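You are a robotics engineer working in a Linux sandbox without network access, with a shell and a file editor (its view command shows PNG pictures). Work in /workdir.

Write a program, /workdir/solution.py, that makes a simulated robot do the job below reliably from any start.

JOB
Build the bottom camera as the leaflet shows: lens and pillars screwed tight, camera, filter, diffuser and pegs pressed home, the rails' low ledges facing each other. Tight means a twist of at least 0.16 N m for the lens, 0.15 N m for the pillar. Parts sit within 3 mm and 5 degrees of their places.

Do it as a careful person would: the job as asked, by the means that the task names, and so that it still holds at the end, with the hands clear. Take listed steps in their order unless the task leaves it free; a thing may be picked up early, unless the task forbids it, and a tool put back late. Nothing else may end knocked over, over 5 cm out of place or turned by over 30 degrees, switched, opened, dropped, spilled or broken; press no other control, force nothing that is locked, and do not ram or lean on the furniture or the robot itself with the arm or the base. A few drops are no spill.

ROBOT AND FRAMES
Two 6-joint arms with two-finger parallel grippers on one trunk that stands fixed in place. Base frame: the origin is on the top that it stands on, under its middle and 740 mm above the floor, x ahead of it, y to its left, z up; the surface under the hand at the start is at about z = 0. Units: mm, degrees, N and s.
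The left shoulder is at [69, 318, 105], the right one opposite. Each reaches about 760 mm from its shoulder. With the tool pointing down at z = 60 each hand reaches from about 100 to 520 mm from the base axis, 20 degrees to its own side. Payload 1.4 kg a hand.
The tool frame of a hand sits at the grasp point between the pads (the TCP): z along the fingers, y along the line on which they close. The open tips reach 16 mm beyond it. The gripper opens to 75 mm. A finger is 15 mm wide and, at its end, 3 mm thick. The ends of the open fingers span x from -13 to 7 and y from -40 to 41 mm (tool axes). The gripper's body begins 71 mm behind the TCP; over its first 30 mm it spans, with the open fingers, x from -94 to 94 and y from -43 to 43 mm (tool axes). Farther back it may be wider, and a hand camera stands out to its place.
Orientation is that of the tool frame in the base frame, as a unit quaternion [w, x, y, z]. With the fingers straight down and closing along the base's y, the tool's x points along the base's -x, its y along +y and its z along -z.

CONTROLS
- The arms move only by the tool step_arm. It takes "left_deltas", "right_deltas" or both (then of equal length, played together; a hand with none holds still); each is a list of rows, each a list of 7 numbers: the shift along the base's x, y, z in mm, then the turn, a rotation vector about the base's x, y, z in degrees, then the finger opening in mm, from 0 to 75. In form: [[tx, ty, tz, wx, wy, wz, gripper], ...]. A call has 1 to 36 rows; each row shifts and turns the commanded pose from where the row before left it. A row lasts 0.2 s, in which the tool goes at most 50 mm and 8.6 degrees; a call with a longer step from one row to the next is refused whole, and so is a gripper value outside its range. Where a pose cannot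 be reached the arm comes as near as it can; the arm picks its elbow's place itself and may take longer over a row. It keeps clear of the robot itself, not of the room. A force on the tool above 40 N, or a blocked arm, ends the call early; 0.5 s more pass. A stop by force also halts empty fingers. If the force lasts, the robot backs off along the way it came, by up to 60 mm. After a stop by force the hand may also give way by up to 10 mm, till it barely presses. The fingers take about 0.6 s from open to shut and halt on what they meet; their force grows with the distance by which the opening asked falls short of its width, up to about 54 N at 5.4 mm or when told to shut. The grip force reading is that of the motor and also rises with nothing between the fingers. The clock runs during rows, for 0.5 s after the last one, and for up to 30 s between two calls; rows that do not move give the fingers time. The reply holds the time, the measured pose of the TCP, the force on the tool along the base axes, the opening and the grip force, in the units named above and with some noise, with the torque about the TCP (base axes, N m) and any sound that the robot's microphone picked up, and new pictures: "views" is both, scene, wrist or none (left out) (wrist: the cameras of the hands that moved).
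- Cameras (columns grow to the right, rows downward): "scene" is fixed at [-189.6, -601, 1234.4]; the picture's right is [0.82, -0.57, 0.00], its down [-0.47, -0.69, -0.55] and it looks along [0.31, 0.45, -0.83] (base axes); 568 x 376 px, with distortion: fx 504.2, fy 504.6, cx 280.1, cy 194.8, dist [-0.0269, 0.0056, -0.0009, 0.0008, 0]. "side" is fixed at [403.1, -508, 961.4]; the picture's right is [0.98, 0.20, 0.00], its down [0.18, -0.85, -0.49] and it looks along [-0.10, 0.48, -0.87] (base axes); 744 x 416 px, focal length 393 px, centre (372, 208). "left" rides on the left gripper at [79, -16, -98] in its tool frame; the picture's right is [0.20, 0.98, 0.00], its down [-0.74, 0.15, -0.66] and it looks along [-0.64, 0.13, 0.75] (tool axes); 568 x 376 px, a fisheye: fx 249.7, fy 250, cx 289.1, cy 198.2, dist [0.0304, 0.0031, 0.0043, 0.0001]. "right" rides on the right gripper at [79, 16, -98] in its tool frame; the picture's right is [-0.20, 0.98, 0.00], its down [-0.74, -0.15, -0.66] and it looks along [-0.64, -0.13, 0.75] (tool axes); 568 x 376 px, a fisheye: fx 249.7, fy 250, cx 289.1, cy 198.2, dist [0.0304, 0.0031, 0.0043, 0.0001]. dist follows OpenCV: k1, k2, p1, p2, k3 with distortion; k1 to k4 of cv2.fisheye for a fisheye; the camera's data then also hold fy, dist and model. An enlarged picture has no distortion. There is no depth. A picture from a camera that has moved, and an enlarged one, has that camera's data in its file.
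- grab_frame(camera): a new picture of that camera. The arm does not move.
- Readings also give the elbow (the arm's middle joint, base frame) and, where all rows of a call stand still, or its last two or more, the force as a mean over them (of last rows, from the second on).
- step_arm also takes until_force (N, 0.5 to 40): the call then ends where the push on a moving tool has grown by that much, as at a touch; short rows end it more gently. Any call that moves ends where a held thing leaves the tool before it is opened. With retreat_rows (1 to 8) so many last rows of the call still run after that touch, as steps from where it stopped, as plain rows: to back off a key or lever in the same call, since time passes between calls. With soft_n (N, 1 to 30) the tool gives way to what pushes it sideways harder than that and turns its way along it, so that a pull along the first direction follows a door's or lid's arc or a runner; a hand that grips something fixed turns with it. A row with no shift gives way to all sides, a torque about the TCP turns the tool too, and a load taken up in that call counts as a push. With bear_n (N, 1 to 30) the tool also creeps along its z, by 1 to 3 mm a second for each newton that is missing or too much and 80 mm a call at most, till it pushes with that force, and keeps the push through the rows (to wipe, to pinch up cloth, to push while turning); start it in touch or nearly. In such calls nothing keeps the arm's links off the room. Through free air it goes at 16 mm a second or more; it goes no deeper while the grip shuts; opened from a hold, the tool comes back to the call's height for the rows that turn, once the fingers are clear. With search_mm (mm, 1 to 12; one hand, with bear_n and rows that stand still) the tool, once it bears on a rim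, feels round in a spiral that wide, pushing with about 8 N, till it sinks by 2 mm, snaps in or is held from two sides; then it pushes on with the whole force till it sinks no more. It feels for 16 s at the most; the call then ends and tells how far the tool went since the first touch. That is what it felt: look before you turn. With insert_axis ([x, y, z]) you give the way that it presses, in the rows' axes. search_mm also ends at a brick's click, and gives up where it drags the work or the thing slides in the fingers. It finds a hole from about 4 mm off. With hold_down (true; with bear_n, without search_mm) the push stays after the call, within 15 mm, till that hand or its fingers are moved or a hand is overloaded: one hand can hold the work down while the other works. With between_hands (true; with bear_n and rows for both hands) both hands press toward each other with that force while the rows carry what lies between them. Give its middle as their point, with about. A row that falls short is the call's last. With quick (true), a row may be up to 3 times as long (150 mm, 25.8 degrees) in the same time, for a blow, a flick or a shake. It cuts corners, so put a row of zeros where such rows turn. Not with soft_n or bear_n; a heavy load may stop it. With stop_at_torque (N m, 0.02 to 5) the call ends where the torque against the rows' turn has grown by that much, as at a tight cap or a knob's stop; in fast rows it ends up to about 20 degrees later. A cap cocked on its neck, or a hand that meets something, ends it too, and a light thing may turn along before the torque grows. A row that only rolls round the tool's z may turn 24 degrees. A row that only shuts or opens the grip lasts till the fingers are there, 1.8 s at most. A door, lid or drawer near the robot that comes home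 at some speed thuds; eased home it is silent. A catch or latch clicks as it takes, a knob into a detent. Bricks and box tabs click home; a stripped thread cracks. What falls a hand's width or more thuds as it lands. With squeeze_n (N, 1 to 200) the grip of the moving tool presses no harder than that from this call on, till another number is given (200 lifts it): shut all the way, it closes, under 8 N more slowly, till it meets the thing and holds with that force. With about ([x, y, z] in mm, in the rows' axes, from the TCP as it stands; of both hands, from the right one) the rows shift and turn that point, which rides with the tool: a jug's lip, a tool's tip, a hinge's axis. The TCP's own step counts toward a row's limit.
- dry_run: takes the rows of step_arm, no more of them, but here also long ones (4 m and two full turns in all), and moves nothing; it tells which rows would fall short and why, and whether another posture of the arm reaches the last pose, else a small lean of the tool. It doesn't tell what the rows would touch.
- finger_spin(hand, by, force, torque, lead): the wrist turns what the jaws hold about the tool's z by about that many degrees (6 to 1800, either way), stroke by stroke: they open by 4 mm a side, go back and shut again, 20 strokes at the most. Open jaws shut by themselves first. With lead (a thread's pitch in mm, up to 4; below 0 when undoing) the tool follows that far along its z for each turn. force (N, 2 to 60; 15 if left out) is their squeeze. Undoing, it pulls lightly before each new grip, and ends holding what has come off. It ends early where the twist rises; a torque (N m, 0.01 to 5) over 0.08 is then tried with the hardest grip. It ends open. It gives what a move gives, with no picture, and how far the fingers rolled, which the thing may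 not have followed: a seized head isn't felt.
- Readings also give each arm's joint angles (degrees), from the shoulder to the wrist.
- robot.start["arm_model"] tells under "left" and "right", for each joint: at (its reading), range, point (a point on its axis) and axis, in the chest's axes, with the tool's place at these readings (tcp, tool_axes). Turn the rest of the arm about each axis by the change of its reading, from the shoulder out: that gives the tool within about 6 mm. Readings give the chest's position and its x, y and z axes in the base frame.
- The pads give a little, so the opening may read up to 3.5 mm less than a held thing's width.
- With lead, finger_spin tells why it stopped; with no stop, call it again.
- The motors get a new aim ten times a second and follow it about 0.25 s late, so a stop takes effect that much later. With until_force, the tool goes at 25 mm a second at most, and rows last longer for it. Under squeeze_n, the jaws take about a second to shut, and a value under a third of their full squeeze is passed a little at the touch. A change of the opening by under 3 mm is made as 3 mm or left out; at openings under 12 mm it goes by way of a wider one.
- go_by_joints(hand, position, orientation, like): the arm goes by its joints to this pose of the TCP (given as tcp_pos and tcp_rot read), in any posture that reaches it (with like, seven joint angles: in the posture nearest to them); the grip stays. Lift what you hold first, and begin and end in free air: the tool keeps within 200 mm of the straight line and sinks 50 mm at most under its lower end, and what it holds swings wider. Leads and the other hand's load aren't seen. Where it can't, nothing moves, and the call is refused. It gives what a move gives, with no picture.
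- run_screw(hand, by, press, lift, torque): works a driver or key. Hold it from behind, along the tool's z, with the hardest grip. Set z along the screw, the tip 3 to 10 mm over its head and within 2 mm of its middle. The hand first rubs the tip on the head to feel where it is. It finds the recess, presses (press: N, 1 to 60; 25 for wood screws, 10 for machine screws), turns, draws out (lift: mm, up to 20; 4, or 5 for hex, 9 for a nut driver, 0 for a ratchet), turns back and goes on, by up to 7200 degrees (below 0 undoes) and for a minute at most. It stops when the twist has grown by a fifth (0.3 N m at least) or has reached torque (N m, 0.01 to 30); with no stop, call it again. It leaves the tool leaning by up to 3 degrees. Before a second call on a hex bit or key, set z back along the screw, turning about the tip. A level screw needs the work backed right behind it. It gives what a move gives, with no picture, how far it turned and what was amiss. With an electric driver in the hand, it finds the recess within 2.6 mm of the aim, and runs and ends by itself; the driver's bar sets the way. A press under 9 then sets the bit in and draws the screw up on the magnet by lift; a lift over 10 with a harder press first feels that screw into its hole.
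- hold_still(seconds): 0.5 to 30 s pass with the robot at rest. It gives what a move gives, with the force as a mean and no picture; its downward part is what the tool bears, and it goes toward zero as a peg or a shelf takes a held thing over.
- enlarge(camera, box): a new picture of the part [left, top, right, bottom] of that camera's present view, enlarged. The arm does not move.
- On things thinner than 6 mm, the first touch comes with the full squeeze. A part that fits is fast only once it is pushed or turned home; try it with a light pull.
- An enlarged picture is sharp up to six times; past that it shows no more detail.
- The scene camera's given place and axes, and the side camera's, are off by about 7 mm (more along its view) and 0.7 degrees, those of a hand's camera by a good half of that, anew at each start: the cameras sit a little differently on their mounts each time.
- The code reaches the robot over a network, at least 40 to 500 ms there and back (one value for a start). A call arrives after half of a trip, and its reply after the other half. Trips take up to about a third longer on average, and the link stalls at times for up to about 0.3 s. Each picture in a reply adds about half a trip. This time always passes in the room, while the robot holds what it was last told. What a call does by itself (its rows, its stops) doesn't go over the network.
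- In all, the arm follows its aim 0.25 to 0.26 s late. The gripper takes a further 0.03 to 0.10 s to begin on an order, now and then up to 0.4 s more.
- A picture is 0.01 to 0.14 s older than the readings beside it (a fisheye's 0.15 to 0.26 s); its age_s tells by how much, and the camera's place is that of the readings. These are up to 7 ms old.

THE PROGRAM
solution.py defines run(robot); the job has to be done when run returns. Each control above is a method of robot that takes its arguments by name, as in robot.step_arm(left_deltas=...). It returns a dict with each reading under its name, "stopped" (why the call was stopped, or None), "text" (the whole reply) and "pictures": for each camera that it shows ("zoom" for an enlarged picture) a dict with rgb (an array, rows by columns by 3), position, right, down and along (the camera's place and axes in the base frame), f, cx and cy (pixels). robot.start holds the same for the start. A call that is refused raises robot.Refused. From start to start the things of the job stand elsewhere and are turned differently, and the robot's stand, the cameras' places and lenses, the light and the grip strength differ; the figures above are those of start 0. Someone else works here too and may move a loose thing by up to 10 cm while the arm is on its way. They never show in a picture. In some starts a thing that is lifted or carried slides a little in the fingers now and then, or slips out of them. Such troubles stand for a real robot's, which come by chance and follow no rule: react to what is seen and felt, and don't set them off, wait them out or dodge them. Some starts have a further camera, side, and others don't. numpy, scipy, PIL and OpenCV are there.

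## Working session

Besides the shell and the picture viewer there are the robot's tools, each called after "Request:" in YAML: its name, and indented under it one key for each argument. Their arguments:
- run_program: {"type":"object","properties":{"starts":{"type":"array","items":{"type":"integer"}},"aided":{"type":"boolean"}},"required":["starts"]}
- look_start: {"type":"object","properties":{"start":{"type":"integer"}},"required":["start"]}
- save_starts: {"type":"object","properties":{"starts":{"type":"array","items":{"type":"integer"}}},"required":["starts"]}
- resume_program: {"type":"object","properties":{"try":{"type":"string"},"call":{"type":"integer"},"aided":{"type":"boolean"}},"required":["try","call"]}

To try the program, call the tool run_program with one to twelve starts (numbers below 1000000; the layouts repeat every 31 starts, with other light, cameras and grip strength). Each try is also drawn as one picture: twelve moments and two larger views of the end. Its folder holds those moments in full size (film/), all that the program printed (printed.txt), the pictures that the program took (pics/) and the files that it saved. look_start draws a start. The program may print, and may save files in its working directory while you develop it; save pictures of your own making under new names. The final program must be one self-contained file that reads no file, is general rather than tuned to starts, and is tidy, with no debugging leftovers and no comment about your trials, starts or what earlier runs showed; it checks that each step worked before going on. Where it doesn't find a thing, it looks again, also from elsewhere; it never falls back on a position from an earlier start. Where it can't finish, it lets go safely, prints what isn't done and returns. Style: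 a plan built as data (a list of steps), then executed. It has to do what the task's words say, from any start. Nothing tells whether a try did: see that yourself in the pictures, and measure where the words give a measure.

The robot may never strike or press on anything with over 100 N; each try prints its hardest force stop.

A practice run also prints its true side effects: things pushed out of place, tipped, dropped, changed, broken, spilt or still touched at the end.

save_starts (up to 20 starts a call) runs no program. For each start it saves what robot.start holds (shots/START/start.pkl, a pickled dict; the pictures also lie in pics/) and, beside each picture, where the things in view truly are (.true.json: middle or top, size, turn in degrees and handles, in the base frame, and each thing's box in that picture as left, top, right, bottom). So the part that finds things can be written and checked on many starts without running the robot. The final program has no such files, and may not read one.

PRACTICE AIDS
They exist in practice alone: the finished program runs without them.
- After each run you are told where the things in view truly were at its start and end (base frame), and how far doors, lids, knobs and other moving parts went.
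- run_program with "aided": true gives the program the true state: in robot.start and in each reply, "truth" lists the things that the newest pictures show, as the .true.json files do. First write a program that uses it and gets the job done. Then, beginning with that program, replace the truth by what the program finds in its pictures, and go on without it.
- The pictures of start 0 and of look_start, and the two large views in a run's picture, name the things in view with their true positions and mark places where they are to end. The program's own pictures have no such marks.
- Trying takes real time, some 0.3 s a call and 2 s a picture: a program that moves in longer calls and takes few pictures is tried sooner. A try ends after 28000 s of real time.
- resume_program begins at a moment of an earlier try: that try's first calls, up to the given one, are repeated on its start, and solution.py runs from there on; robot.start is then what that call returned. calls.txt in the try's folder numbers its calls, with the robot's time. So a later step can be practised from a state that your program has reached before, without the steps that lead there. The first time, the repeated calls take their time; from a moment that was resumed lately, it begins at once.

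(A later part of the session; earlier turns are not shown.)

View /workdir/runs/042_start23/film.png

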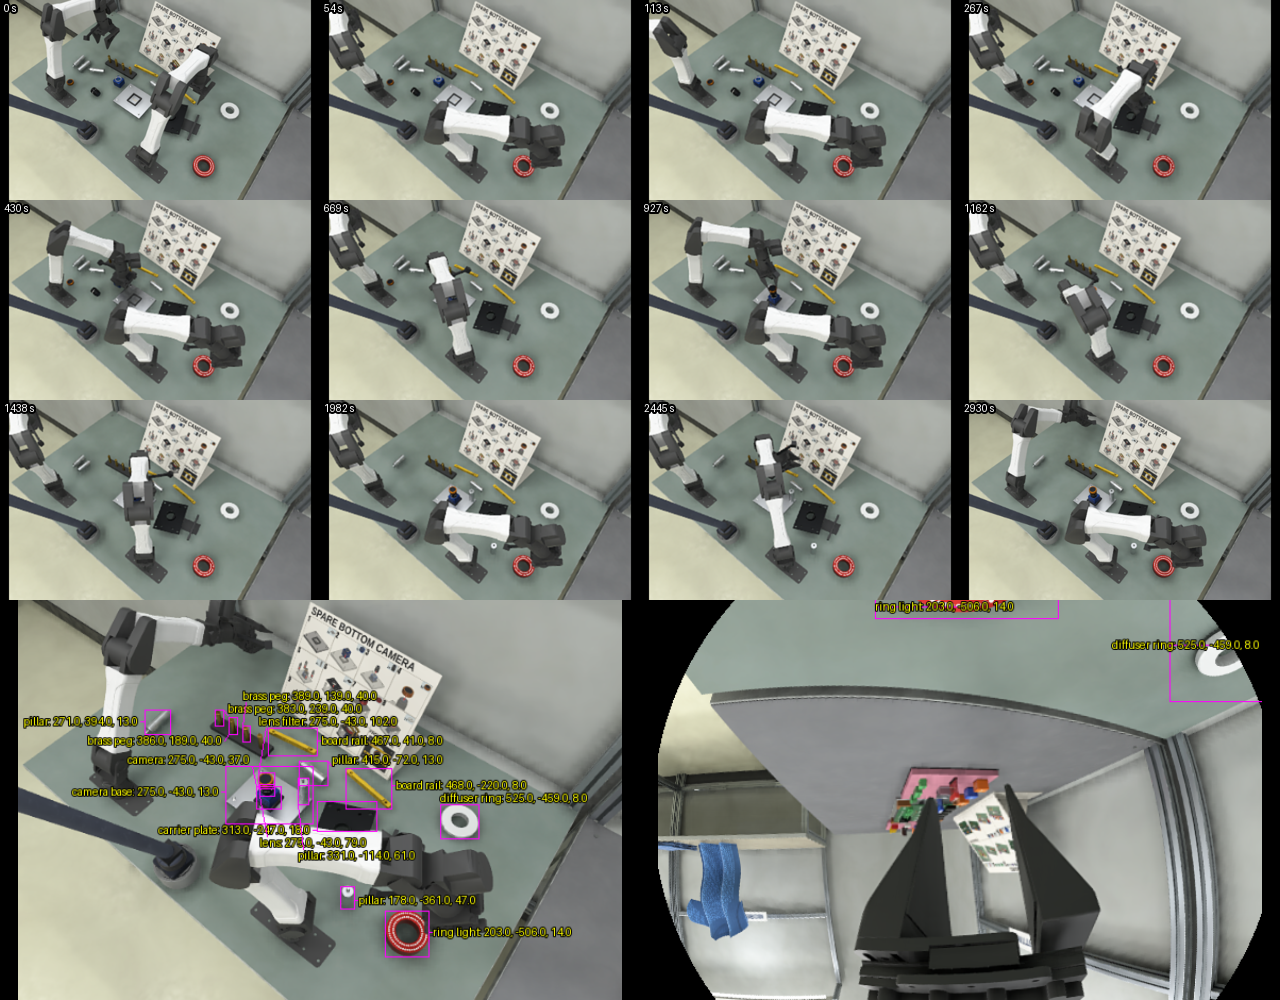

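```bash
cd /workdir; grep -vE "obs [a-z ]* OK|REL|miss|STROKE|yaw" runs/042_start23/log.txt | cut -c1-220 | sed -n '48,200p'
```

```text
[346 949]    TEXT step_arm heard: pop
[346 949]    EASED [ 3.3 -2.  11.4] [284.58 -42.27 111.48] 1
[350 956]      obs lens BAD q0.48 v0.2 s0 [ 0.03  0.16 -0.05  0.11 -0.05 -0.01] 0.06s
[354 968]    PUSH 16 [ 0.9  1.6 17. ] [287.25 -42.68 121.97] 1
[355 970]    PUSH 24 [-1.7  1.7 20.6] [289.72 -40.59 121.05] 1
[356 972]    PUSH 31 [ 0.9 -1.9 26.1] [286.78 -39.43 114.86] 1
[357 974]    PUSH 36 [-2.6  1.6 25.7] [288.69 -38.23 114.8 ] 1
[358 976]    PUSH 40 [-1.4  2.  31.3] [286.5  -39.44 113.93] 1
[359 981]    EASED [-1.5  1.1  7.4] [290.2  -41.31 123.67] 1
[373 1018]    PUSH 10 [ 2.4  3.1 10.2] [281.88 -49.1  113.14] 1
[374 1019]    PUSH 16 [-2.1 -1.3 12.1] [281.7  -49.22 112.05] 1
[375 1021]    PUSH 22 [-1.9 -0.1 16. ] [282.29 -48.96 110.26] 1
[376 1022]    PUSH 27 [ 0.5  2.3 19.3] [282.23 -49.16 110.38] 1
[377 1024]    PUSH 31 [-1.2  1.2 22.5] [282.14 -49.37 109.8 ] 1
[378 1026]    PUSH 34 [-0.3  0.8 25.1] [280.88 -50.   108.12] 1
[379 1029]    EASED [1.  2.1 6.2] [282.81 -49.06 112.02] 1
[389 1048]    PUSH 16 [ 1.8  1.9 15.8] [281.46 -49.22 121.82] 1
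[390 1050]    PUSH 24 [-1.1 -1.4 19.7] [281.6  -49.2  120.65] 1
[391 1052]    PUSH 31 [ 1.3  1.8 27.5] [280.54 -50.38 118.66] 1
[392 1053]    PUSH 36 [ 0.5  1.1 26.6] [280.56 -50.54 116.07] 1
[393 1055]    PUSH 40 [ 0.9  0.3 29.7] [280.78 -50.66 115.01] 1
[394 1058]    EASED [-2.  -1.3  6. ] [281.67 -49.33 122.4 ] 1
[404 1103] TROUBLE the camera is not where it was
[425 1162]      obs lens BAD q0.54 v0.2 s1 [ 0.25 -0.11  0.09 -0.06 -0.02  0.08] 0.04s
[427 1168]    TEXT step_arm heard: snap
[427 1168]    PUSH 10 [-0.7  3.   9.4] [278.29 -49.15  40.69] 0
[428 1170]    EASED [-2.1 -1.1  2.4] [279.74 -48.95  41.61] 0
[432 1176] CHECKPOINT c3
[432 1176] STEP 3 pillar cpu 291 MB 121
[432 1176] ROUTE pillar [('left', 12, array([218.,  83.,   0.,   0.,   0., -23.])), ('right', 0, array([ 338., -118.,   14.,   -0.,    0.,  -89.]))] 10.1
[445 1229]    TEXT step_arm stopped in row 28 (left hand): the held thing left the tool; the commanded pose is now the measured one
[445 1229] TROUBLE the arm was stopped: stopped in row 28 (left hand): the held thing left the tool; the commanded pose is now the measured one
[454 1242]      obs pillar BAD q0.30 v1.0 s12 [ -0.97 -26.     0.55  -0.14   0.01   0.9 ] 1.71s
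[457 1248]      obs pillar BAD q0.27 v1.0 s16 [  5.02 -29.03  -0.21  -0.1    0.05   0.46] 1.82s
[460 1254]      obs pillar BAD q0.27 v1.0 s14 [  1.65 -27.47   0.64  -0.13   0.05   1.15] 1.58s
[463 1262]    CONFIRM pillar [116.06  67.53  13.  ] 0.82 [0.51 0.64] [12.98  0.  ]
[463 1262] ROUTE pillar [('left', 17, array([240., 253.,  13.,  66.,  71., -66.])), ('left', 13, array([158., -53.,   0.,   0.,   0., -21.])), ('right', 0, array([ 338., -118.,   14.,   -0.,    0.,  -89.]))] 15.6
[493 1338]      obs ring light BAD q0.56 v0.6 s1 [-0.6  -0.05  1.28 -0.01  0.05 -0.06] 0.04s
[495 1342]      obs diffuser BAD q0.48 v0.4 s2 [-0.01 -0.54 -0.1  -0.4  -0.18 -0.11] 0.08s
[497 1346]      obs ring light BAD q0.59 v0.6 s1 [-0.23  0.15  0.02  0.4   0.03 -0.15] 0.05s
[497 1346]      obs diffuser BAD q0.51 v0.5 s1 [-0.06 -0.61  0.21 -0.35 -0.05 -0.22] 0.06s
[501 1354]      obs ring light BAD q0.53 v0.6 s1 [ 0.14 -0.17 -0.76 -0.19 -0.17  0.06] 0.05s
[533 1426]    ARC right 0 32
[592 1612] CHECKPOINT c4
[592 1612] STEP 4 pillar cpu 378 MB 121
[592 1612] ROUTE pillar [('left', 13, array([ 197., -369.,    0.,    0.,    0.,   24.])), ('right', 0, array([ 230., -120.,   14.,   -0.,   -0.,  -89.]))] 9.9
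[599 1640]      obs pillar BAD q0.58 v0.7 s0 [ 0.09  0.13  0.16  0.03 -0.18  0.13] 0.05s
[601 1644]      obs pillar BAD q0.59 v0.7 s1 [ 0.07  0.61  0.38  0.06 -0.2   0.31] 0.25s
[605 1652]      obs pillar BAD q0.53 v0.7 s1 [ 0.05  0.2   0.26  0.05 -0.12  0.21] 0.05s
[612 1671]      obs ring light BAD q0.40 v0.5 s3 [-0.07  0.13  0.77  0.4   0.15 -0.15] 0.04s
[614 1674]      obs ring light BAD q0.42 v0.5 s4 [-0.16  0.13  1.32  0.31  0.16 -0.15] 0.06s
[635 1726]    TEXT step_arm stopped in row 5 (right hand): the held thing left the tool; the commanded pose is now the measured one
[635 1726] TROUBLE the arm was stopped: stopped in row 5 (right hand): the held thing left the tool; the commanded pose is now the measured one
[644 1738]      obs pillar BAD q0.08 v1.0 s8 [ 13.85  -4.62   0.19  -0.02  -0.01 -10.72] 1.36s
[647 1744]      obs pillar BAD q0.19 v1.0 s9 [ 16.08 -15.4    0.18  -0.04  -0.09   1.93] 1.53s
[650 1750]      obs pillar BAD q0.17 v0.9 s5 [ 11.2  -16.89  -0.21  -0.02   0.07  10.55] 1.59s
[653 1758]    CONFIRM pillar [ 101.03 -140.98   13.  ] 0.67 [0.09 0.03] [0. 0.]
[655 1764]    CONFIRM pillar [  93.21 -189.2    48.18] 0.65 [0.13 0.05] [0. 0.]
[657 1767]    CONFIRM pillar [  92.63 -184.84   40.69] 0.57 [0.25] [0.]
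[659 1770]    CONFIRM pillar [  99.85 -155.88   40.39] 0.56 [0.] [0.]
[688 1842]    CONFIRM pillar [727.56 268.92  49.49] 0.56 [0.57 0.54] [0.   2.25]
[690 1847]    CONFIRM pillar [727.56 268.92  49.49] 0.56 [0.56 0.51] [0.   8.55]
[692 1851]    CONFIRM pillar [727.56 268.92  49.49] 0.56 [0.55 0.51] [ 0.  10.8]
[692 1851] ROUTE pillar [('left', 19, array([233., 429.,  13., -98.,  45.,  98.])), ('left', 13, array([ 162., -157.,    0.,    0.,    0.,  103.])), ('right', 1, array([ 230., -120.,   14.,    0.,   -0.,  -89.]))] 21.6
[695 1882]      obs pillar BAD q0.31 v1.0 s0 [-0.13 -2.58  0.07 -0.14  0.2  -0.31] 1.32s
[696 1882]      obs pillar BAD q0.34 v0.9 s2 [ 0.52 -9.17  0.56  0.44 -0.17  1.  ] 1.07s
[696 1882] TROUBLE the pillar is not where it was
[707 1902]      obs pillar BAD q0.29 v1.0 s3 [-10.43   6.26   0.55   0.25  -0.23   0.06] 1.77s
[713 1914]    CONFIRM pillar [729.48 278.14  57.85] 1 [0.32 0.32] [0. 0.]
[715 1921]    CONFIRM pillar [568.4  132.36  51.06] 0.7 [0.41 0.32] [0. 0.]
[717 1927]    CONFIRM pillar [568.4  132.36  51.06] 0.7 [0.41 0.34] [0. 0.]
[719 1930]    CONFIRM pillar [565.8  104.48  51.67] 0.63 [0.46 0.43] [0.   9.88]
[721 1935]    CONFIRM pillar [565.8  104.48  51.67] 0.63 [0.4  0.48] [21.08  9.88]
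[723 1942]    CONFIRM pillar [565.8  104.48  51.67] 0.63 [0.47 0.44] [21.08 21.13]
[725 1947]    CONFIRM pillar [569.21 163.    74.9 ] 0.6 [0.34] [0.]
[727 1953]    CONFIRM pillar [734.64 385.81  67.92] 0.55 [0.05] [0.]
[755 2025]    CONFIRM pillar [736.61 245.02  41.03] 0.62 [0.56 0.56] [0.9 0. ]
[757 2033]    CONFIRM pillar [736.61 245.02  41.03] 0.62 [0.58 0.49] [0.9  5.85]
[759 2038]    CONFIRM pillar [736.61 245.02  41.03] 0.62 [0.28 0.28] [0.9  5.85]
[761 2047]    CONFIRM pillar [736.61 245.02  41.03] 0.62 [0.37 0.28] [0.9  5.85]
[761 2047]      obs pillar BAD q0.36 v1.0 s9 [-16.61  -2.72   1.55   6.15   0.02   3.86] 0.50s
[761 2047] ROUTE pillar [('left', 22, array([404., 377.,  13., -93.,  50.,  93.])), ('left', 13, array([ 168., -142.,    0.,    0.,    0.,  103.])), ('right', 1, array([ 230., -120.,   14.,    0.,   -0.,  -89.]))] 24.1
[765 2082]      obs pillar BAD q0.45 v0.7 s15 [-21.25  11.7  -11.55   0.84   0.05   1.98] 1.31s
[766 2082]      obs pillar BAD q0.36 v0.8 s16 [-26.12  -0.26 -10.73   1.64   0.04   3.48] 1.43s
[766 2082] TROUBLE the pillar is not where it was
[777 2101]      obs pillar BAD q0.29 v1.0 s1 [ 7.39 -0.67  0.38 -0.18 -0.03  0.26] 1.87s
[780 2109]      obs pillar BAD q0.26 v1.0 s8 [ 9.51 18.    0.91  0.22 -0.07  0.05] 2.00s
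[783 2118]    CONFIRM pillar [415.39 192.46  49.96] 0.62 [0.14 0.11] [0. 0.]
[785 2124]    CONFIRM pillar [725.16 278.38  71.11] 0.58 [0.35 0.25] [0. 0.]
[787 2129]    CONFIRM pillar [423.88 189.54  51.27] 0.58 [0.22] [0.]
[789 2134]    CONFIRM pillar [593.78  79.21 140.  ] 0.56 [0.26] [0.]
[816 2195]    CONFIRM pillar [565.71 -34.89 141.68] 0.57 [0.27 0.31] [0. 0.]
[819 2206]    CONFIRM pillar [735.48 256.88  48.66] 0.57 [0.55 0.55] [ 0.   -2.25]
[821 2212]    CONFIRM pillar [735.48 256.88  48.66] 0.57 [0.3  0.32] [ 0.   -2.25]
[823 2216]    CONFIRM pillar [735.48 256.88  48.66] 0.57 [0.26 0.28] [ 0.   -2.25]
[825 2220]    CONFIRM pillar [735.48 256.88  48.66] 0.57 [0.29 0.34] [ 0.   -2.25]
[827 2224]    CONFIRM pillar [734.54 230.83  75.56] 0.54 [0.05] [0.]
[829 2226]    CONFIRM pillar [737.58 255.19  69.33] 0.53 [0.05] [0.]
[857 2300]    CONFIRM pillar [ 537.7  -110.71   42.18] 0.59 [0.44 0.42] [0. 0.]
[859 2304]    CONFIRM pillar [ 537.7  -110.71   42.18] 0.59 [0.5  0.41] [ 0.   -4.34]
[861 2310]    CONFIRM pillar [ 537.7  -110.71   42.18] 0.59 [0.42 0.51] [-15.01  -4.34]
[864 2323]    CONFIRM pillar [585.63 129.31 112.13] 0.54 [0.31 0.34] [0. 0.]
[867 2333]    CONFIRM pillar [ 571.59 -241.41  142.5 ] 0.52 [0.42] [0.]
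[869 2338]    CONFIRM pillar [ 571.59 -241.41  142.5 ] 0.52 [0.71] [0.]
[869 2338] ROUTE pillar [('right', 5, array([ 230., -120.,   14.,    0.,   -0.,  -89.]))] 3.2
[872 2347]      obs pillar BAD q0.36 v1.0 s9 [-12.02  -3.76   1.48  -1.06   0.17 -12.57] 1.35s
[873 2347]      obs pillar BAD q0.36 v1.0 s9 [-11.93  -3.66   1.49  -1.05   0.19 -12.4 ] 1.30s
[873 2347] TROUBLE the pillar is not where it was
[877 2355]      obs pillar BAD q0.26 v1.0 s2 [-3.33 -9.7  -0.11 -0.1   0.07 -0.8 ] 1.27s
[880 2361]      obs pillar BAD q0.30 v1.0 s4 [-3.98 12.63  0.9  -0.05  0.22  0.21] 1.09s
[883 2365]      obs pillar BAD q0.28 v1.0 s6 [ 10.57 -12.94   0.77   0.03  -0.03   0.71] 1.27s
[886 2373]    CONFIRM pillar [ 544.2  -120.42   47.54] 0.6 [0.47 0.44] [ 0.   17.52]
[888 2378]    CONFIRM pillar [ 544.2  -120.42   47.54] 0.6 [0.47 0.42] [ 0.   20.57]
[890 2382]    CONFIRM pillar [ 542.35 -145.92   74.54] 0.56 [0.59] [0.]
[892 2386]    CONFIRM pillar [ 542.35 -145.92   74.54] 0.56 [0.3] [0.]
[892 2386]      obs pillar BAD q0.30 v1.0 s6 [ -8.43 -12.34  -5.8   -7.94   1.23  -0.82] 0.66s
[892 2386] ROUTE pillar [('right', 2, array([ 230., -120.,   14.,    0.,   -0.,  -89.]))] 2.4
[895 2395] TROUBLE the place is out of reach
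[903 2407]      obs pillar BAD q0.41 v1.0 s11 [ 0.01 22.63  0.37  0.97  1.37 -9.8 ] 1.62s
[906 2413]      obs pillar BAD q0.29 v1.0 s21 [-21.17  11.43  -1.8    0.9    2.09 -22.98] 1.41s
[909 2419]      obs pillar BAD q0.41 v1.0 s6 [ 12.04   6.34  -0.22  -0.98  -1.62 -11.58] 1.52s
[912 2426]    CONFIRM pillar [ 547.07 -120.07   50.98] 0.66 [0.32 0.39] [0. 0.]
[914 2431]    CONFIRM pillar [ 547.07 -120.07   50.98] 0.66 [0.44 0.5 ] [-8.89  0.  ]
[916 2437]    CONFIRM pillar [ 547.07 -120.07   50.98] 0.66 [0.48 0.43] [ -8.89 -16.45]
[918 2441]    CONFIRM pillar [ 540.4  -115.15   75.49] 0.57 [0.42] [0.]
[920 2445]    CONFIRM pillar [ 540.4  -115.15   75.49] 0.57 [0.44] [0.]
[922 2449]    CONFIRM pillar [ 540.4  -115.15   75.49] 0.57 [0.48] [0.]
[924 2457]    CONFIRM pillar [ 743.51 -367.29   40.39] 0.54 [0.01] [0.]
[927 2466]    CONFIRM pillar [619.67 137.76 145.09] 0.54 [0.29 0.31] [0. 0.]
[954 2530]    CONFIRM pillar [ 544.25 -106.74   48.35] 0.64 [0.5  0.47] [0.   3.43]
[956 2536]    CONFIRM pillar [ 544.25 -106.74   48.35] 0.64 [0.27 0.35] [0.   3.43]
[958 2541]    CONFIRM pillar [ 544.25 -106.74   48.35] 0.64 [0.46 0.5 ] [-0.23  3.43]
[960 2545]    CONFIRM pillar [552.07 -64.91  51.62] 0.6 [0.47 0.5 ] [1.35 0.  ]
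[962 2552]    CONFIRM pillar [552.07 -64.91  51.62] 0.6 [0.32 0.32] [1.35 0.  ]
[964 2557]    CONFIRM pillar [552.07 -64.91  51.62] 0.6 [0.47 0.5 ] [0.91 0.  ]
[966 2562]    CONFIRM pillar [552.07 -64.91  51.62] 0.6 [0.28 0.3 ] [0.91 0.  ]
[968 2567]    CONFIRM pillar [ 564.15 -228.59  128.62] 0.53 [0.59] [0.]
[971 2577]    CONFIRM pillar [732.9  386.09  70.18] 0.5 [0.04] [0.]
[999 2655]    CONFIRM pillar [555.58  36.83  42.2 ] 0.59 [0.44 0.41] [0. 0.]
[1001 2660]    CONFIRM pillar [555.58  36.83  42.2 ] 0.59 [0.46 0.52] [11.23  0.  ]
[1003 2668]    CONFIRM pillar [735.02 289.25  43.07] 0.56 [0.27 0.26] [0. 0.]
[1006 2678]    CONFIRM pillar [ 583.31 -240.93  163.68] 0.51 [0.42] [0.]
[1008 2682]    CONFIRM pillar [ 583.31 -240.93  163.68] 0.51 [0.58] [0.]
[1010 2686]    CONFIRM pillar [ 583.31 -240.93  163.68] 0.51 [0.23] [0.]
[1010 2686]      obs pillar BAD q0.29 v1.0 s33 [-16.66 -13.14 -15.13 -20.97  24.47   2.21] 0.61s
[1010 2686] ROUTE pillar [('right', 4, array([ 230., -120.,   14.,    0.,   -0.,  -89.]))] 5.0
[1013 2694] TROUBLE the place is out of reach
[1017 2701]      obs pillar BAD q0.42 v1.0 s14 [-19.59   9.65   0.86  -2.92  -3.11  16.77] 1.60s
[1020 2707]      obs pillar BAD q0.26 v1.0 s10 [-12.01  18.56  -0.82  -0.6   -0.51  11.57] 1.56s
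[1023 2712]      obs pillar BAD q0.31 v1.0 s10 [-20.03   8.14  -1.17  -0.31  -0.19   2.37] 1.18s
[1026 2719]    CONFIRM pillar [ 562.19 -169.61  147.56] 0.55 [0.4  0.34] [0. 0.]
[1028 2723]    CONFIRM pillar [ 562.19 -169.61  147.56] 0.55 [0.29 0.28] [0. 0.]
[1030 2727]    CONFIRM pillar [ 725.63 -195.04   13.  ] 0.53 [0.32 0.31] [0. 0.]
```

```bash
cd /workdir; cat dev/src/8_hand.py dev/src/90_mount.py
```

```text
# ---------------------------------------------------------------- handling

def see(cell, arm, part, support=None):
    """Looks at a part, which has to show, and at its seat on a support, which may be hidden."""
    if arm.held and arm.is_empty():
        raise Trouble(f"the {arm.held.kind.name} has slipped out of the hand")
    if not part.parent and lean(part.pose) > 45:
        part.loosen(resting(0.8, 0.8))
    if not (cell.look(arm, part, support) or cell.look(arm, part, support)):
        raise Trouble(f"the {part.kind.name} is not where it was")
    if arm.held is part:
        slid = norm(twist(pose(-8 * EZ) @ part.value @ arm.grasp.tool @ pose(8 * EZ)))
        if slid > 9:
            arm.grasp = replace(arm.grasp, tool=inv(part.value), cost=slid / 8)
            raise Trouble(f"the {part.kind.name} has slid in the fingers")


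def home_in(cell, arm, target, point, watched, tolerance, rise=8, tries=8):
    """Comes down and looks until a point of the tool is at the pose that target() gives."""
    for attempt in range(tries + 1):
        miss = norm(difference(arm.pose @ pose(point), target() @ pose(point)) * (1, 1, 0.5, 0.3, 0.3, 0.2))
        cell.robot.p('      miss', difference(arm.pose @ pose(point), target() @ pose(point)), 'sag', arm.sag)
        if miss < tolerance * (1 + 0.08 * attempt):
            return
        if attempt < tries:
            arm.come_down(target(), point, rise)
            see(cell, arm, *watched)
    if miss > tolerance + 4:
        raise Trouble("the hand doesn't get to where it is sent")


def approach(cell, arm, part, grasp, turn):
    """Brings the open hand round a part."""
    arm.grasp, tool = grasp, turn @ grasp.tool
    cell.make_room(arm)
    arm.set_grip(grasp.opening + lean(turn))
    cell.travel(arm, arm.linkage.within(arm.solve(clear_of(part.pose @ tool))))
    see(cell, arm, part)
    home_in(cell, arm, lambda: clear_of(part.pose @ tool, 0.7), 8 * EZ, [part], 3, rise=4, tries=3)
    home_in(cell, arm, lambda: raised(part.pose @ tool, 0.5), 8 * EZ, [part], 1.5, rise=6, tries=4)


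def shut(arm, part, grasp, squeeze=Arm.FULL_SQUEEZE):
    if not -5 < arm.set_grip(0, squeeze) - grasp.width < 5:
        raise Trouble(f"the {part.kind.name} is not between the fingers")


def pick(cell, arm, part, grasp):
    turn = easiest_turn(cell, arm, part, grasp, part.pose, part.kind.skews if grasp.lay is None else STRAIGHT)
    approach(cell, arm, part, grasp, turn)
    shut(arm, part, grasp)
    offset = twist(inv(arm.pose) @ part.pose @ turn @ grasp.tool) * (1, 0, 1, 0, 1, 0)
    part.reset(motion(offset) @ inv(grasp.tool), (1, 0.5, 1, 0.7, 1, 1), arm)
    arm.held = part
    arm.glide(raised(arm.pose, LIFT))
    see(cell, arm, part)


def draw_back(arm):
    """Opens the hand and takes it off what it held, as far as it reaches."""
    arm.set_grip(arm.grasp.opening)
    arm.sag[:] = 0
    way = arm.solve(np.array([clear_of(arm.pose, share) for share in np.linspace(0, 1, 6)]))
    arm.follow([arm.angles, *way[arm.linkage.slack(way) > -1]], 12)


def set_down(cell, arm, T):
    """Rests the held part on the table."""
    part = arm.held
    T = T @ easiest_turn(cell, arm, part, arm.grasp, T)

    def target(height):
        return raised(T, height) @ inv(part.value)

    cell.make_room(arm)
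    cell.travel(arm, arm.solve(target(LIFT)))
    see(cell, arm, part)
    home_in(cell, arm, lambda: target(6), part.value[:3, 3], [part], 2, tries=3)
    arm.glide(target(-1), 4, push=part.kind.weight + 2)
    T[:2, 3] = part.pose[:2, 3]
    arm.held = None
    part.reset(T, resting(1.5, 2))
    draw_back(arm)


def put_aside(cell, arm, rests):
    """Rests the held part on the table where that is easiest."""
    part, obstacles = arm.held, cell.obstacles(arm, alone=True)
    places = stopovers(cell, part, rests, obstacles, 500)
    if not places:
        raise Trouble(f"there is no room for the {part.kind.name}")
    set_down(cell, arm, min(places, key=lambda T: hold_costs(arm, part.kind.turns, [arm.grasp], T, obstacles).min()))


def nudge(cell, part):
    """Pushes a part along the table, out of a place where no grasp can take it."""
    ways = [] if part.parent or part.outline()[:, 2].min() > 3 else list(pushes(cell, part))
    if not ways:
        raise Trouble(f"the {part.kind.name} is out of reach")
    _, arm, grasp, shift = min(ways, key=lambda way: way[0])
    cell.robot.p('NUDGE', part.kind.name, part.middle, arm.side, shift, len(ways), arm.solve(part.pose @ grasp.tool))
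    approach(cell, arm, part, grasp, pose())
    arm.glide(pose(shift + 7 * unit(shift)) @ part.pose @ grasp.tool, 5)
    part.reset(pose(shift) @ part.pose, resting(6, 6))
    draw_back(arm)


def free_up(cell, part):
    """Moves a part that lies too cramped for its usual grasps, or rolled over, till they can take it."""
    for _ in range(4):
        if part.parent in cell.arms:
            arm, grasp = part.parent, part.parent.grasp
        else:
            _, arm, grasp = min(best_hold(cell, part, part.kind.grasps, part.kind.skews),
                                best_hold(cell, part, part.kind.spares), key=lambda hold: hold[0])
        if not grasp:
            nudge(cell, part)
        elif grasp.lay is None:
            return
        else:
            cell.robot.p('SPARE', part.kind.name, arm.side, grasp.width, round(grasp.cost, 1))
            if arm.held is not part:
                pick(cell, arm, part, grasp)
            put_aside(cell, arm, [grasp.lay])
            if not part.kind.is_usual(part.pose):
                part.lose()
        locate(cell, part)


def fetch(cell, part, goal, leeway):
    """Gets a part into a hand that can mount it at goal, and returns that arm."""
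    free_up(cell, part)
    legs = route(cell, part, goal, leeway)
    cell.robot.p('ROUTE', part.kind.name, [(a.side, (part.kind.grasps + [g]).index(g), twist(T).round()) for a, g, T in legs], round(route.cost, 1))
    for arm, grasp, T in legs:
        if arm.held is not part:
            pick(cell, arm, part, grasp)
        if T is goal:
            return arm
        set_down(cell, arm, T)
        see(cell, arm, part)


# ---------------------------------------------------------------- mounting

@dataclass(eq=False)
class Step:
    """One part's place in the assembly, and how it is fixed there."""
    kind: Kind
    on: Kind            # what carries it
    place: np.ndarray   # its final pose on that
    free: float         # from this height above its place on, it touches nothing
    seat: float = 0     # at this height it rests before it is fixed
    fix: object = None
    thread: float = 0   # degrees from the start of its thread to the end
    squeezes: tuple = ()    # grips to run it down, and to tighten it: one that slips past tight
    leeway: list = STRAIGHT     # how far from straight it may be put on

    def place_for(self, part, support):
        """Of the places that look the same, the one that a part is turned least from."""
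        places = self.place @ part.kind.turns
        return places[(inv(support.pose @ places) @ part.pose)[:, 0, 0].argmax()]

    def misfit(self, part, support):
        """How far a part is from its place: to the side, above it, and by the turn."""
        T = inv(support.pose @ self.place_for(part, support)) @ part.pose
        return norm(T[:2, 3]), T[2, 3], lean(T) if part.kind.symmetry == ROUND else norm(twist(T)[3:])

    def is_seated(self, part, support, skew=0):
        aside, above, angle = self.misfit(part, support)
        return aside < 4 and -3 < above < self.seat + 2.5 and angle < 4 + skew

    def note_seated(self, part, support):
        part.reset(raised(self.place_for(part, support), self.seat), (0.4, 0.4, 0.5, 0.4, 0.4, 0.5), support)


# Where a part is tried if it doesn't go into its seat: along the tool's x and y, and turned.
ASIDES = [(0, 0, 0), (0, 0, 0), (2, 0, 0), (-2, 0, 0), (0, 2, 0), (0, -2, 0), (0, 0, 1.3), (0, 0, -1.3),
          *((2.5 * a, 2.5 * b, 0) for a, b in CORNERS), (4.5, 0, 0), (-4.5, 0, 0)]
STROKE_STEP = 7.5
STROKE_TURNS = turned(EZ, -np.arange(0, 720, STROKE_STEP))
LOOSE, TIGHT = 0.13, 0.29   # twists read at the wrist, whose own friction adds about 0.08 N m


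def see_assembly(cell, arm, part):
    """Looks at a mounted part, or else at what is under it, and tells whether any of them shows."""
    return part and (cell.look(arm, part) or see_assembly(cell, arm, part.parent))


def lower_in(cell, arm, step, support):
    """Lowers the held part into its seat; where it doesn't sink, tries a little to the side."""
    part = arm.held
    turn = easiest_turn(cell, arm, part, arm.grasp, support.pose @ step.place, step.leeway)

    def target(height, aside=ASIDES[0]):
        T = raised(support.pose @ step.place @ turned(EZ, aside[2]) @ turn, height) @ inv(part.value)
        return pose(aside[0] * np.cross(EZ, T[:3, 1]) + aside[1] * T[:3, 1]) @ T

    def hover():
        cell.make_room(arm)
        cell.travel(arm, arm.solve(target(step.free + 18)))

    hover()
    if not see_assembly(cell, arm, support):
        locate(cell, cell.the(BASE))
        hover()
    see(cell, arm, part, support)
    for aside in ASIDES:
        home_in(cell, arm, lambda: target(step.free + 6, aside), part.value[:3, 3], [part, support], 0.8)
        cell.robot.rel(part, support.pose @ step.place @ turn, 'hover')
        arm.glide(target(step.seat, aside), 3, rest=0)
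        arm.glide(target(step.seat, aside), 3, push=part.kind.weight + 3)
        part.loosen((0.7, 0.2, 0.7, 0.5, 1, 0.5))
        see(cell, arm, part, support)
        cell.robot.rel(part, support.pose @ step.place @ turn, 'down')
        # A peg sinks too little to see whether it is in its hole, so it stays in the hand until it snaps.
        if step.is_seated(part, support, lean(turn)) and (part.kind is not PEG or bear_down(cell, arm, step.seat)):
            step.note_seated(part, support)
            arm.held = None
            return
        arm.glide(target(step.free + 7, aside), 4)
    raise Trouble(f"the {part.kind.name} doesn't go into its seat")


def ease_open(arm):
    """Lets go of a fixed part without ever pulling at it; a light pull undoes a press fit."""
    arm.follow([arm.angles], 8, rest=0, push=3)
    arm.set_grip(arm.grasp.opening)


def bear_down(cell, arm, way, forces=(10, 16, 22, 27, 31, 34)):
    """Pushes ever harder until a snap is heard, and tells whether it was.

    Then it eases off, straight up but for the way that the part has sunk."""
    posture, sunk, loose = arm.angles.copy(), arm.solve(raised(arm.pose, -way)), cell.loose
    if not loose:
        return True
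    for force in forces:
        arm.follow([posture], 5, push=force)
        arm.robot.p('   PUSH', force, arm.reading('force'), arm.pose[:3, 3], cell.loose)
        if cell.loose < loose:
            break
    arm.follow([sunk], 5, push=min(force - 5, 12))
    arm.robot.p('   EASED', arm.reading('force'), arm.pose[:3, 3], cell.loose)
    return cell.loose < loose


def press_top(cell, arm, part):
    """Presses on a part with the fingertips; the open hand is round the part before, and over it after."""
    height, opening = part.kind.top
    around = inv(part.pose) @ arm.pose
    tips = around.copy()
    tips[:3, 3] = height * EZ - tips[:3, :3] @ (1, 0, 14)
    arm.glide(raised(part.pose @ pose((0, 0, tips[2, 3] - around[2, 3])) @ around, 10), 8)
    arm.set_grip(opening)
    see(cell, arm, part)
    home_in(cell, arm, lambda: raised(part.pose @ tips, 7), 14 * EZ, [part], 1.2, rise=6, tries=4)
    arm.glide(part.pose @ tips, 3)
    bear_down(cell, arm, 0, (16, 24, 31, 36, 40))
    arm.glide(raised(part.pose @ tips, 8), 6)


def press(cell, arm, part, step):
    """Presses a part home in the grip, and if it doesn't snap so, on its top where that is free."""
    snapped = bear_down(cell, arm, part.value[2, 3] - step.place[2, 3])
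    arm.set_grip(arm.grasp.opening)
    part.value[2, 3] = step.place[2, 3]
    is_covered = any(other.parent and other.middle[2] > part.middle[2] for other in cell.parts)
    if not snapped and part.kind.top and not is_covered:
        press_top(cell, arm, part)


def arcs(cell, arm, part, grasp):
    """The unbroken runs of clockwise turns through which a hand can keep a grasp, with their worth."""
    angles = arm.solve(part.pose @ STROKE_TURNS @ grasp.tool)
    slack = arm.linkage.slack(angles)
    near, far = arm.gaps(np.nan_to_num(angles), cell.obstacles(arm, [part], alone=True), grasp.opening)
    for worth, good in ((1, (slack > 5) & (near > 3) & (far > 8)), (0.6, (slack > 3) & (near > 2) & (far > 3))):
        for run in np.split(np.arange(len(good)), np.flatnonzero(np.diff(good)) + 1):
            if good[run[0]] and len(run) > 2:
                yield worth * (len(run) - 1) * (1 if grasp.mounts else 0.6) * 0.8 ** grasp.cost, run


def sweep(arm, part, start, end, **options):
    """Takes the hand round a part's axis, from one of the STROKE_TURNS to another."""
    turns = STROKE_TURNS[np.linspace(start, end, abs(end - start) + 1).round().astype(int)]
    arm.follow(arm.solve(part.pose @ turns @ arm.grasp.tool), 45, **options)


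def screw(cell, arm, part, step):
    """Turns a part home, stroke by stroke, with a grip that slips once it is tight."""
    ease_open(arm)
    choices = [(worth * (1 + 0.15 * (hand is arm) + 0.1 * (grasp is arm.grasp)), hand, grasp, arc)
               for hand in cell.arms for grasp in part.kind.grasps if lean(grasp.tool) > 115
               for worth, arc in arcs(cell, hand, part, grasp)]
    if not choices:
        raise Trouble(f"the {part.kind.name} can't be turned")
    _, hand, grasp, arc = max(choices, key=lambda choice: choice[0])
    cell.robot.p('   ARC', hand.side, round(180 - lean(grasp.tool)), len(arc))
    first, middle, (light, firm), to_go = arc[0], arc[len(arc) // 2], step.squeezes, step.thread
    if hand is arm and grasp is arm.grasp:
        at = arc[norm(arm.solve(part.pose @ STROKE_TURNS[arc] @ grasp.tool) - arm.angles, axis=1).argmin()]
    else:
        draw_back(arm)
        arm, at = hand, middle
        approach(cell, arm, part, grasp, STROKE_TURNS[at])
    felt = 0
    while to_go > -700:
        testing = to_go <= 0 or felt > TIGHT
        start = max(first, middle - 4) if testing else first
        sweep(arm, part, at, start, rest=1)
        see(cell, arm, part, part.parent)
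        home_in(cell, arm, lambda: part.pose @ STROKE_TURNS[start] @ grasp.tool, 8 * EZ,
                [part, part.parent], 1.5, rise=5, tries=3)
        cell.robot.p('   ', to_go, cell.robot.tr(part), cell.robot.tr(part.parent))
        at = min(arc[-1], start + (8 if testing else max(int(to_go / STROKE_STEP) + 2, 8)))
        shut(arm, part, grasp, firm if testing else light)
        sweep(arm, part, start, at, rest=3, push=8 if testing else 4, gently=True)
        felt = arm.reading("wrist_torque")[2]
        arm.robot.p('   STROKE', at - start, felt, arm.reading('force'), cell.loose)
        ease_open(arm)
        to_go -= (at - start) * STROKE_STEP
        if (testing or to_go <= 0) and felt > TIGHT:
            part.value[2, 3] = step.place[2, 3]
            return arm
        if testing and felt > LOOSE:
            firm = min(1.2 * firm, 55)
        part.value[2, 3] = step.place[2, 3] + step.seat * max(0, to_go / step.thread)
        part.loosen((0, 0, 0.5, 0, 0, 0))
    raise Trouble(f"the {part.kind.name} doesn't get tight")


def mount(cell, step, part, support):
    """Brings a part to its seat, or takes hold of it there, fixes it, and looks at the result."""
    if part.parent not in cell.arms and step.is_seated(part, support):
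        if part.parent is not support:
            step.note_seated(part, support)
        if not step.fix:
            return
        _, arm, grasp = best_hold(cell, part, [grasp for grasp in part.kind.grasps if grasp.mounts])
        if not arm:
            raise Trouble(f"the {part.kind.name} can't be held in its seat")
        approach(cell, arm, part, grasp, easiest_turn(cell, arm, part, grasp, part.pose))
        shut(arm, part, grasp)
    else:
        arm = fetch(cell, part, support.pose @ step.place, step.leeway)
        lower_in(cell, arm, step, support)
    if step.fix:
        arm = step.fix(cell, arm, part, step) or arm
    draw_back(arm)
    part.loosen((1, 1, 1.5, 1, 1, 1))
    see(cell, arm, part, support)
    cell.robot.rel(part, support.pose @ step.place, 'END')
    aside, above, angle = step.misfit(part, support)
    if np.hypot(aside, above) > 3 or angle > 4:
        raise Trouble(f"the {part.kind.name} doesn't sit in its place")


def recover(cell):
    """Brings the hands into free air after a trouble; a hand keeps what it still holds."""
    for arm in cell.arms:
        if arm.grasp:
            arm.grasp.cost += 0.5
            arm.shunned = np.vstack([arm.shunned, arm.angles])
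        if arm.held:
            arm.set_grip(0)
            if arm.is_empty():
                arm.held.lose()
                arm.held = None
        with suppress(Trouble, cell.robot.Refused):
            if arm.held and arm.pose[2, 3] < 200:
                arm.glide(raised(arm.pose, 15))
            elif arm.grasp and arm.pose[2, 3] < 200:
                ease_open(arm)
                draw_back(arm)
        arm.grasp = arm.held and arm.grasp
        arm.renew_aim()


def persist(cell, step, part, attempts):
    """Mounts a part, trying again after a trouble, and tells whether that worked."""
    for attempt in range(attempts):
        try:
            if attempt and not isinstance(part.parent, Arm):
                locate(cell, part)
            mount(cell, step, part, cell.the(step.on))
            return True
        except (Trouble, cell.robot.Refused) as trouble:
            print(f"{step.kind.name}: {trouble}")
            cell.robot.p('TROUBLE', trouble)
            recover(cell)
    return False


def carry_out(cell, step, mounted):
    """Does a step with a part that is not yet mounted, then presses again whatever has come loose."""
    part = min((part for part in cell.parts if part.kind is step.kind and part not in mounted),
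               key=lambda part: best_hold(cell, part, part.kind.grasps, part.kind.skews)[0])
    cell.loose += step.fix is press
    if not persist(cell, step, part, ATTEMPTS):
        raise Trouble(f"giving up on the {step.kind.name}")
    mounted[part] = step
    for suspect in 2 * list(reversed(mounted)):
        if cell.loose and mounted[suspect].fix is press:
            persist(cell, mounted[suspect], suspect, 2)
    if cell.loose:
        print(f"After the {step.kind.name}, a press fit was not heard to snap home; it may be loose.")
        cell.loose = 0


def let_go(cell):
    """Sets down what a hand still holds, and takes both hands clear of the work."""
    for arm in cell.arms:
        for _ in range(5):
            with suppress(Trouble):
                if arm.held:
                    put_aside(cell, arm, arm.held.kind.stands)
        cell.park(arm)


# ---------------------------------------------------------------- the job

ATTEMPTS = 12
STOCK = {PLATE: 1, FULL_HOLDER: 1, LIGHT: 1, DIFFUSER: 1, RAIL: 2, CAMERA: 1, FILTER: 1, LENS: 1, PILLAR: 4}
PLAN = [
    Step(CAMERA, BASE, pose((0, 0, 14)), 9.5, 1.2, press),
    Step(LENS, CAMERA, pose((0, 0, 41)), 4, 3.3, screw, 1440, (9, 25)),
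    Step(FILTER, LENS, pose((0, 0, 40)), 8, 1.2, press),
    *(Step(PILLAR, BASE, pose((72 * a, 54 * b, 14)), 12, 5, screw, 1440, (32, 32)) for a, b in CORNERS),
    Step(PLATE, BASE, pose((0, 0, 94)), 13),
    Step(LIGHT, PLATE, pose((0, 0, 6)), 10),
    Step(DIFFUSER, LIGHT, pose((0, 0, 22)), 6, 1.2, press),
    *(Step(PEG, PLATE, pose((64 * a, 28 * b, -2)), 8, 4.5, press) for a, b in CORNERS),
    *(Step(RAIL, PLATE, turned(EZ, side) @ pose((0, 28, 56)), 9, leeway=RAIL.skews) for side in (0, 180)),
]


def run(robot):
    cell, mounted = Cell(robot), {}
    try:
        survey(cell, STOCK)
        for step in PLAN:
            carry_out(cell, step, mounted)
    except (Trouble, robot.Refused) as trouble:
        print(f"Stopped: {trouble}. Not mounted:", ", ".join(step.kind.name for step in PLAN[len(mounted):]))
        with suppress(Trouble, robot.Refused):
            recover(cell)
    with suppress(Trouble, robot.Refused):
        let_go(cell)
```

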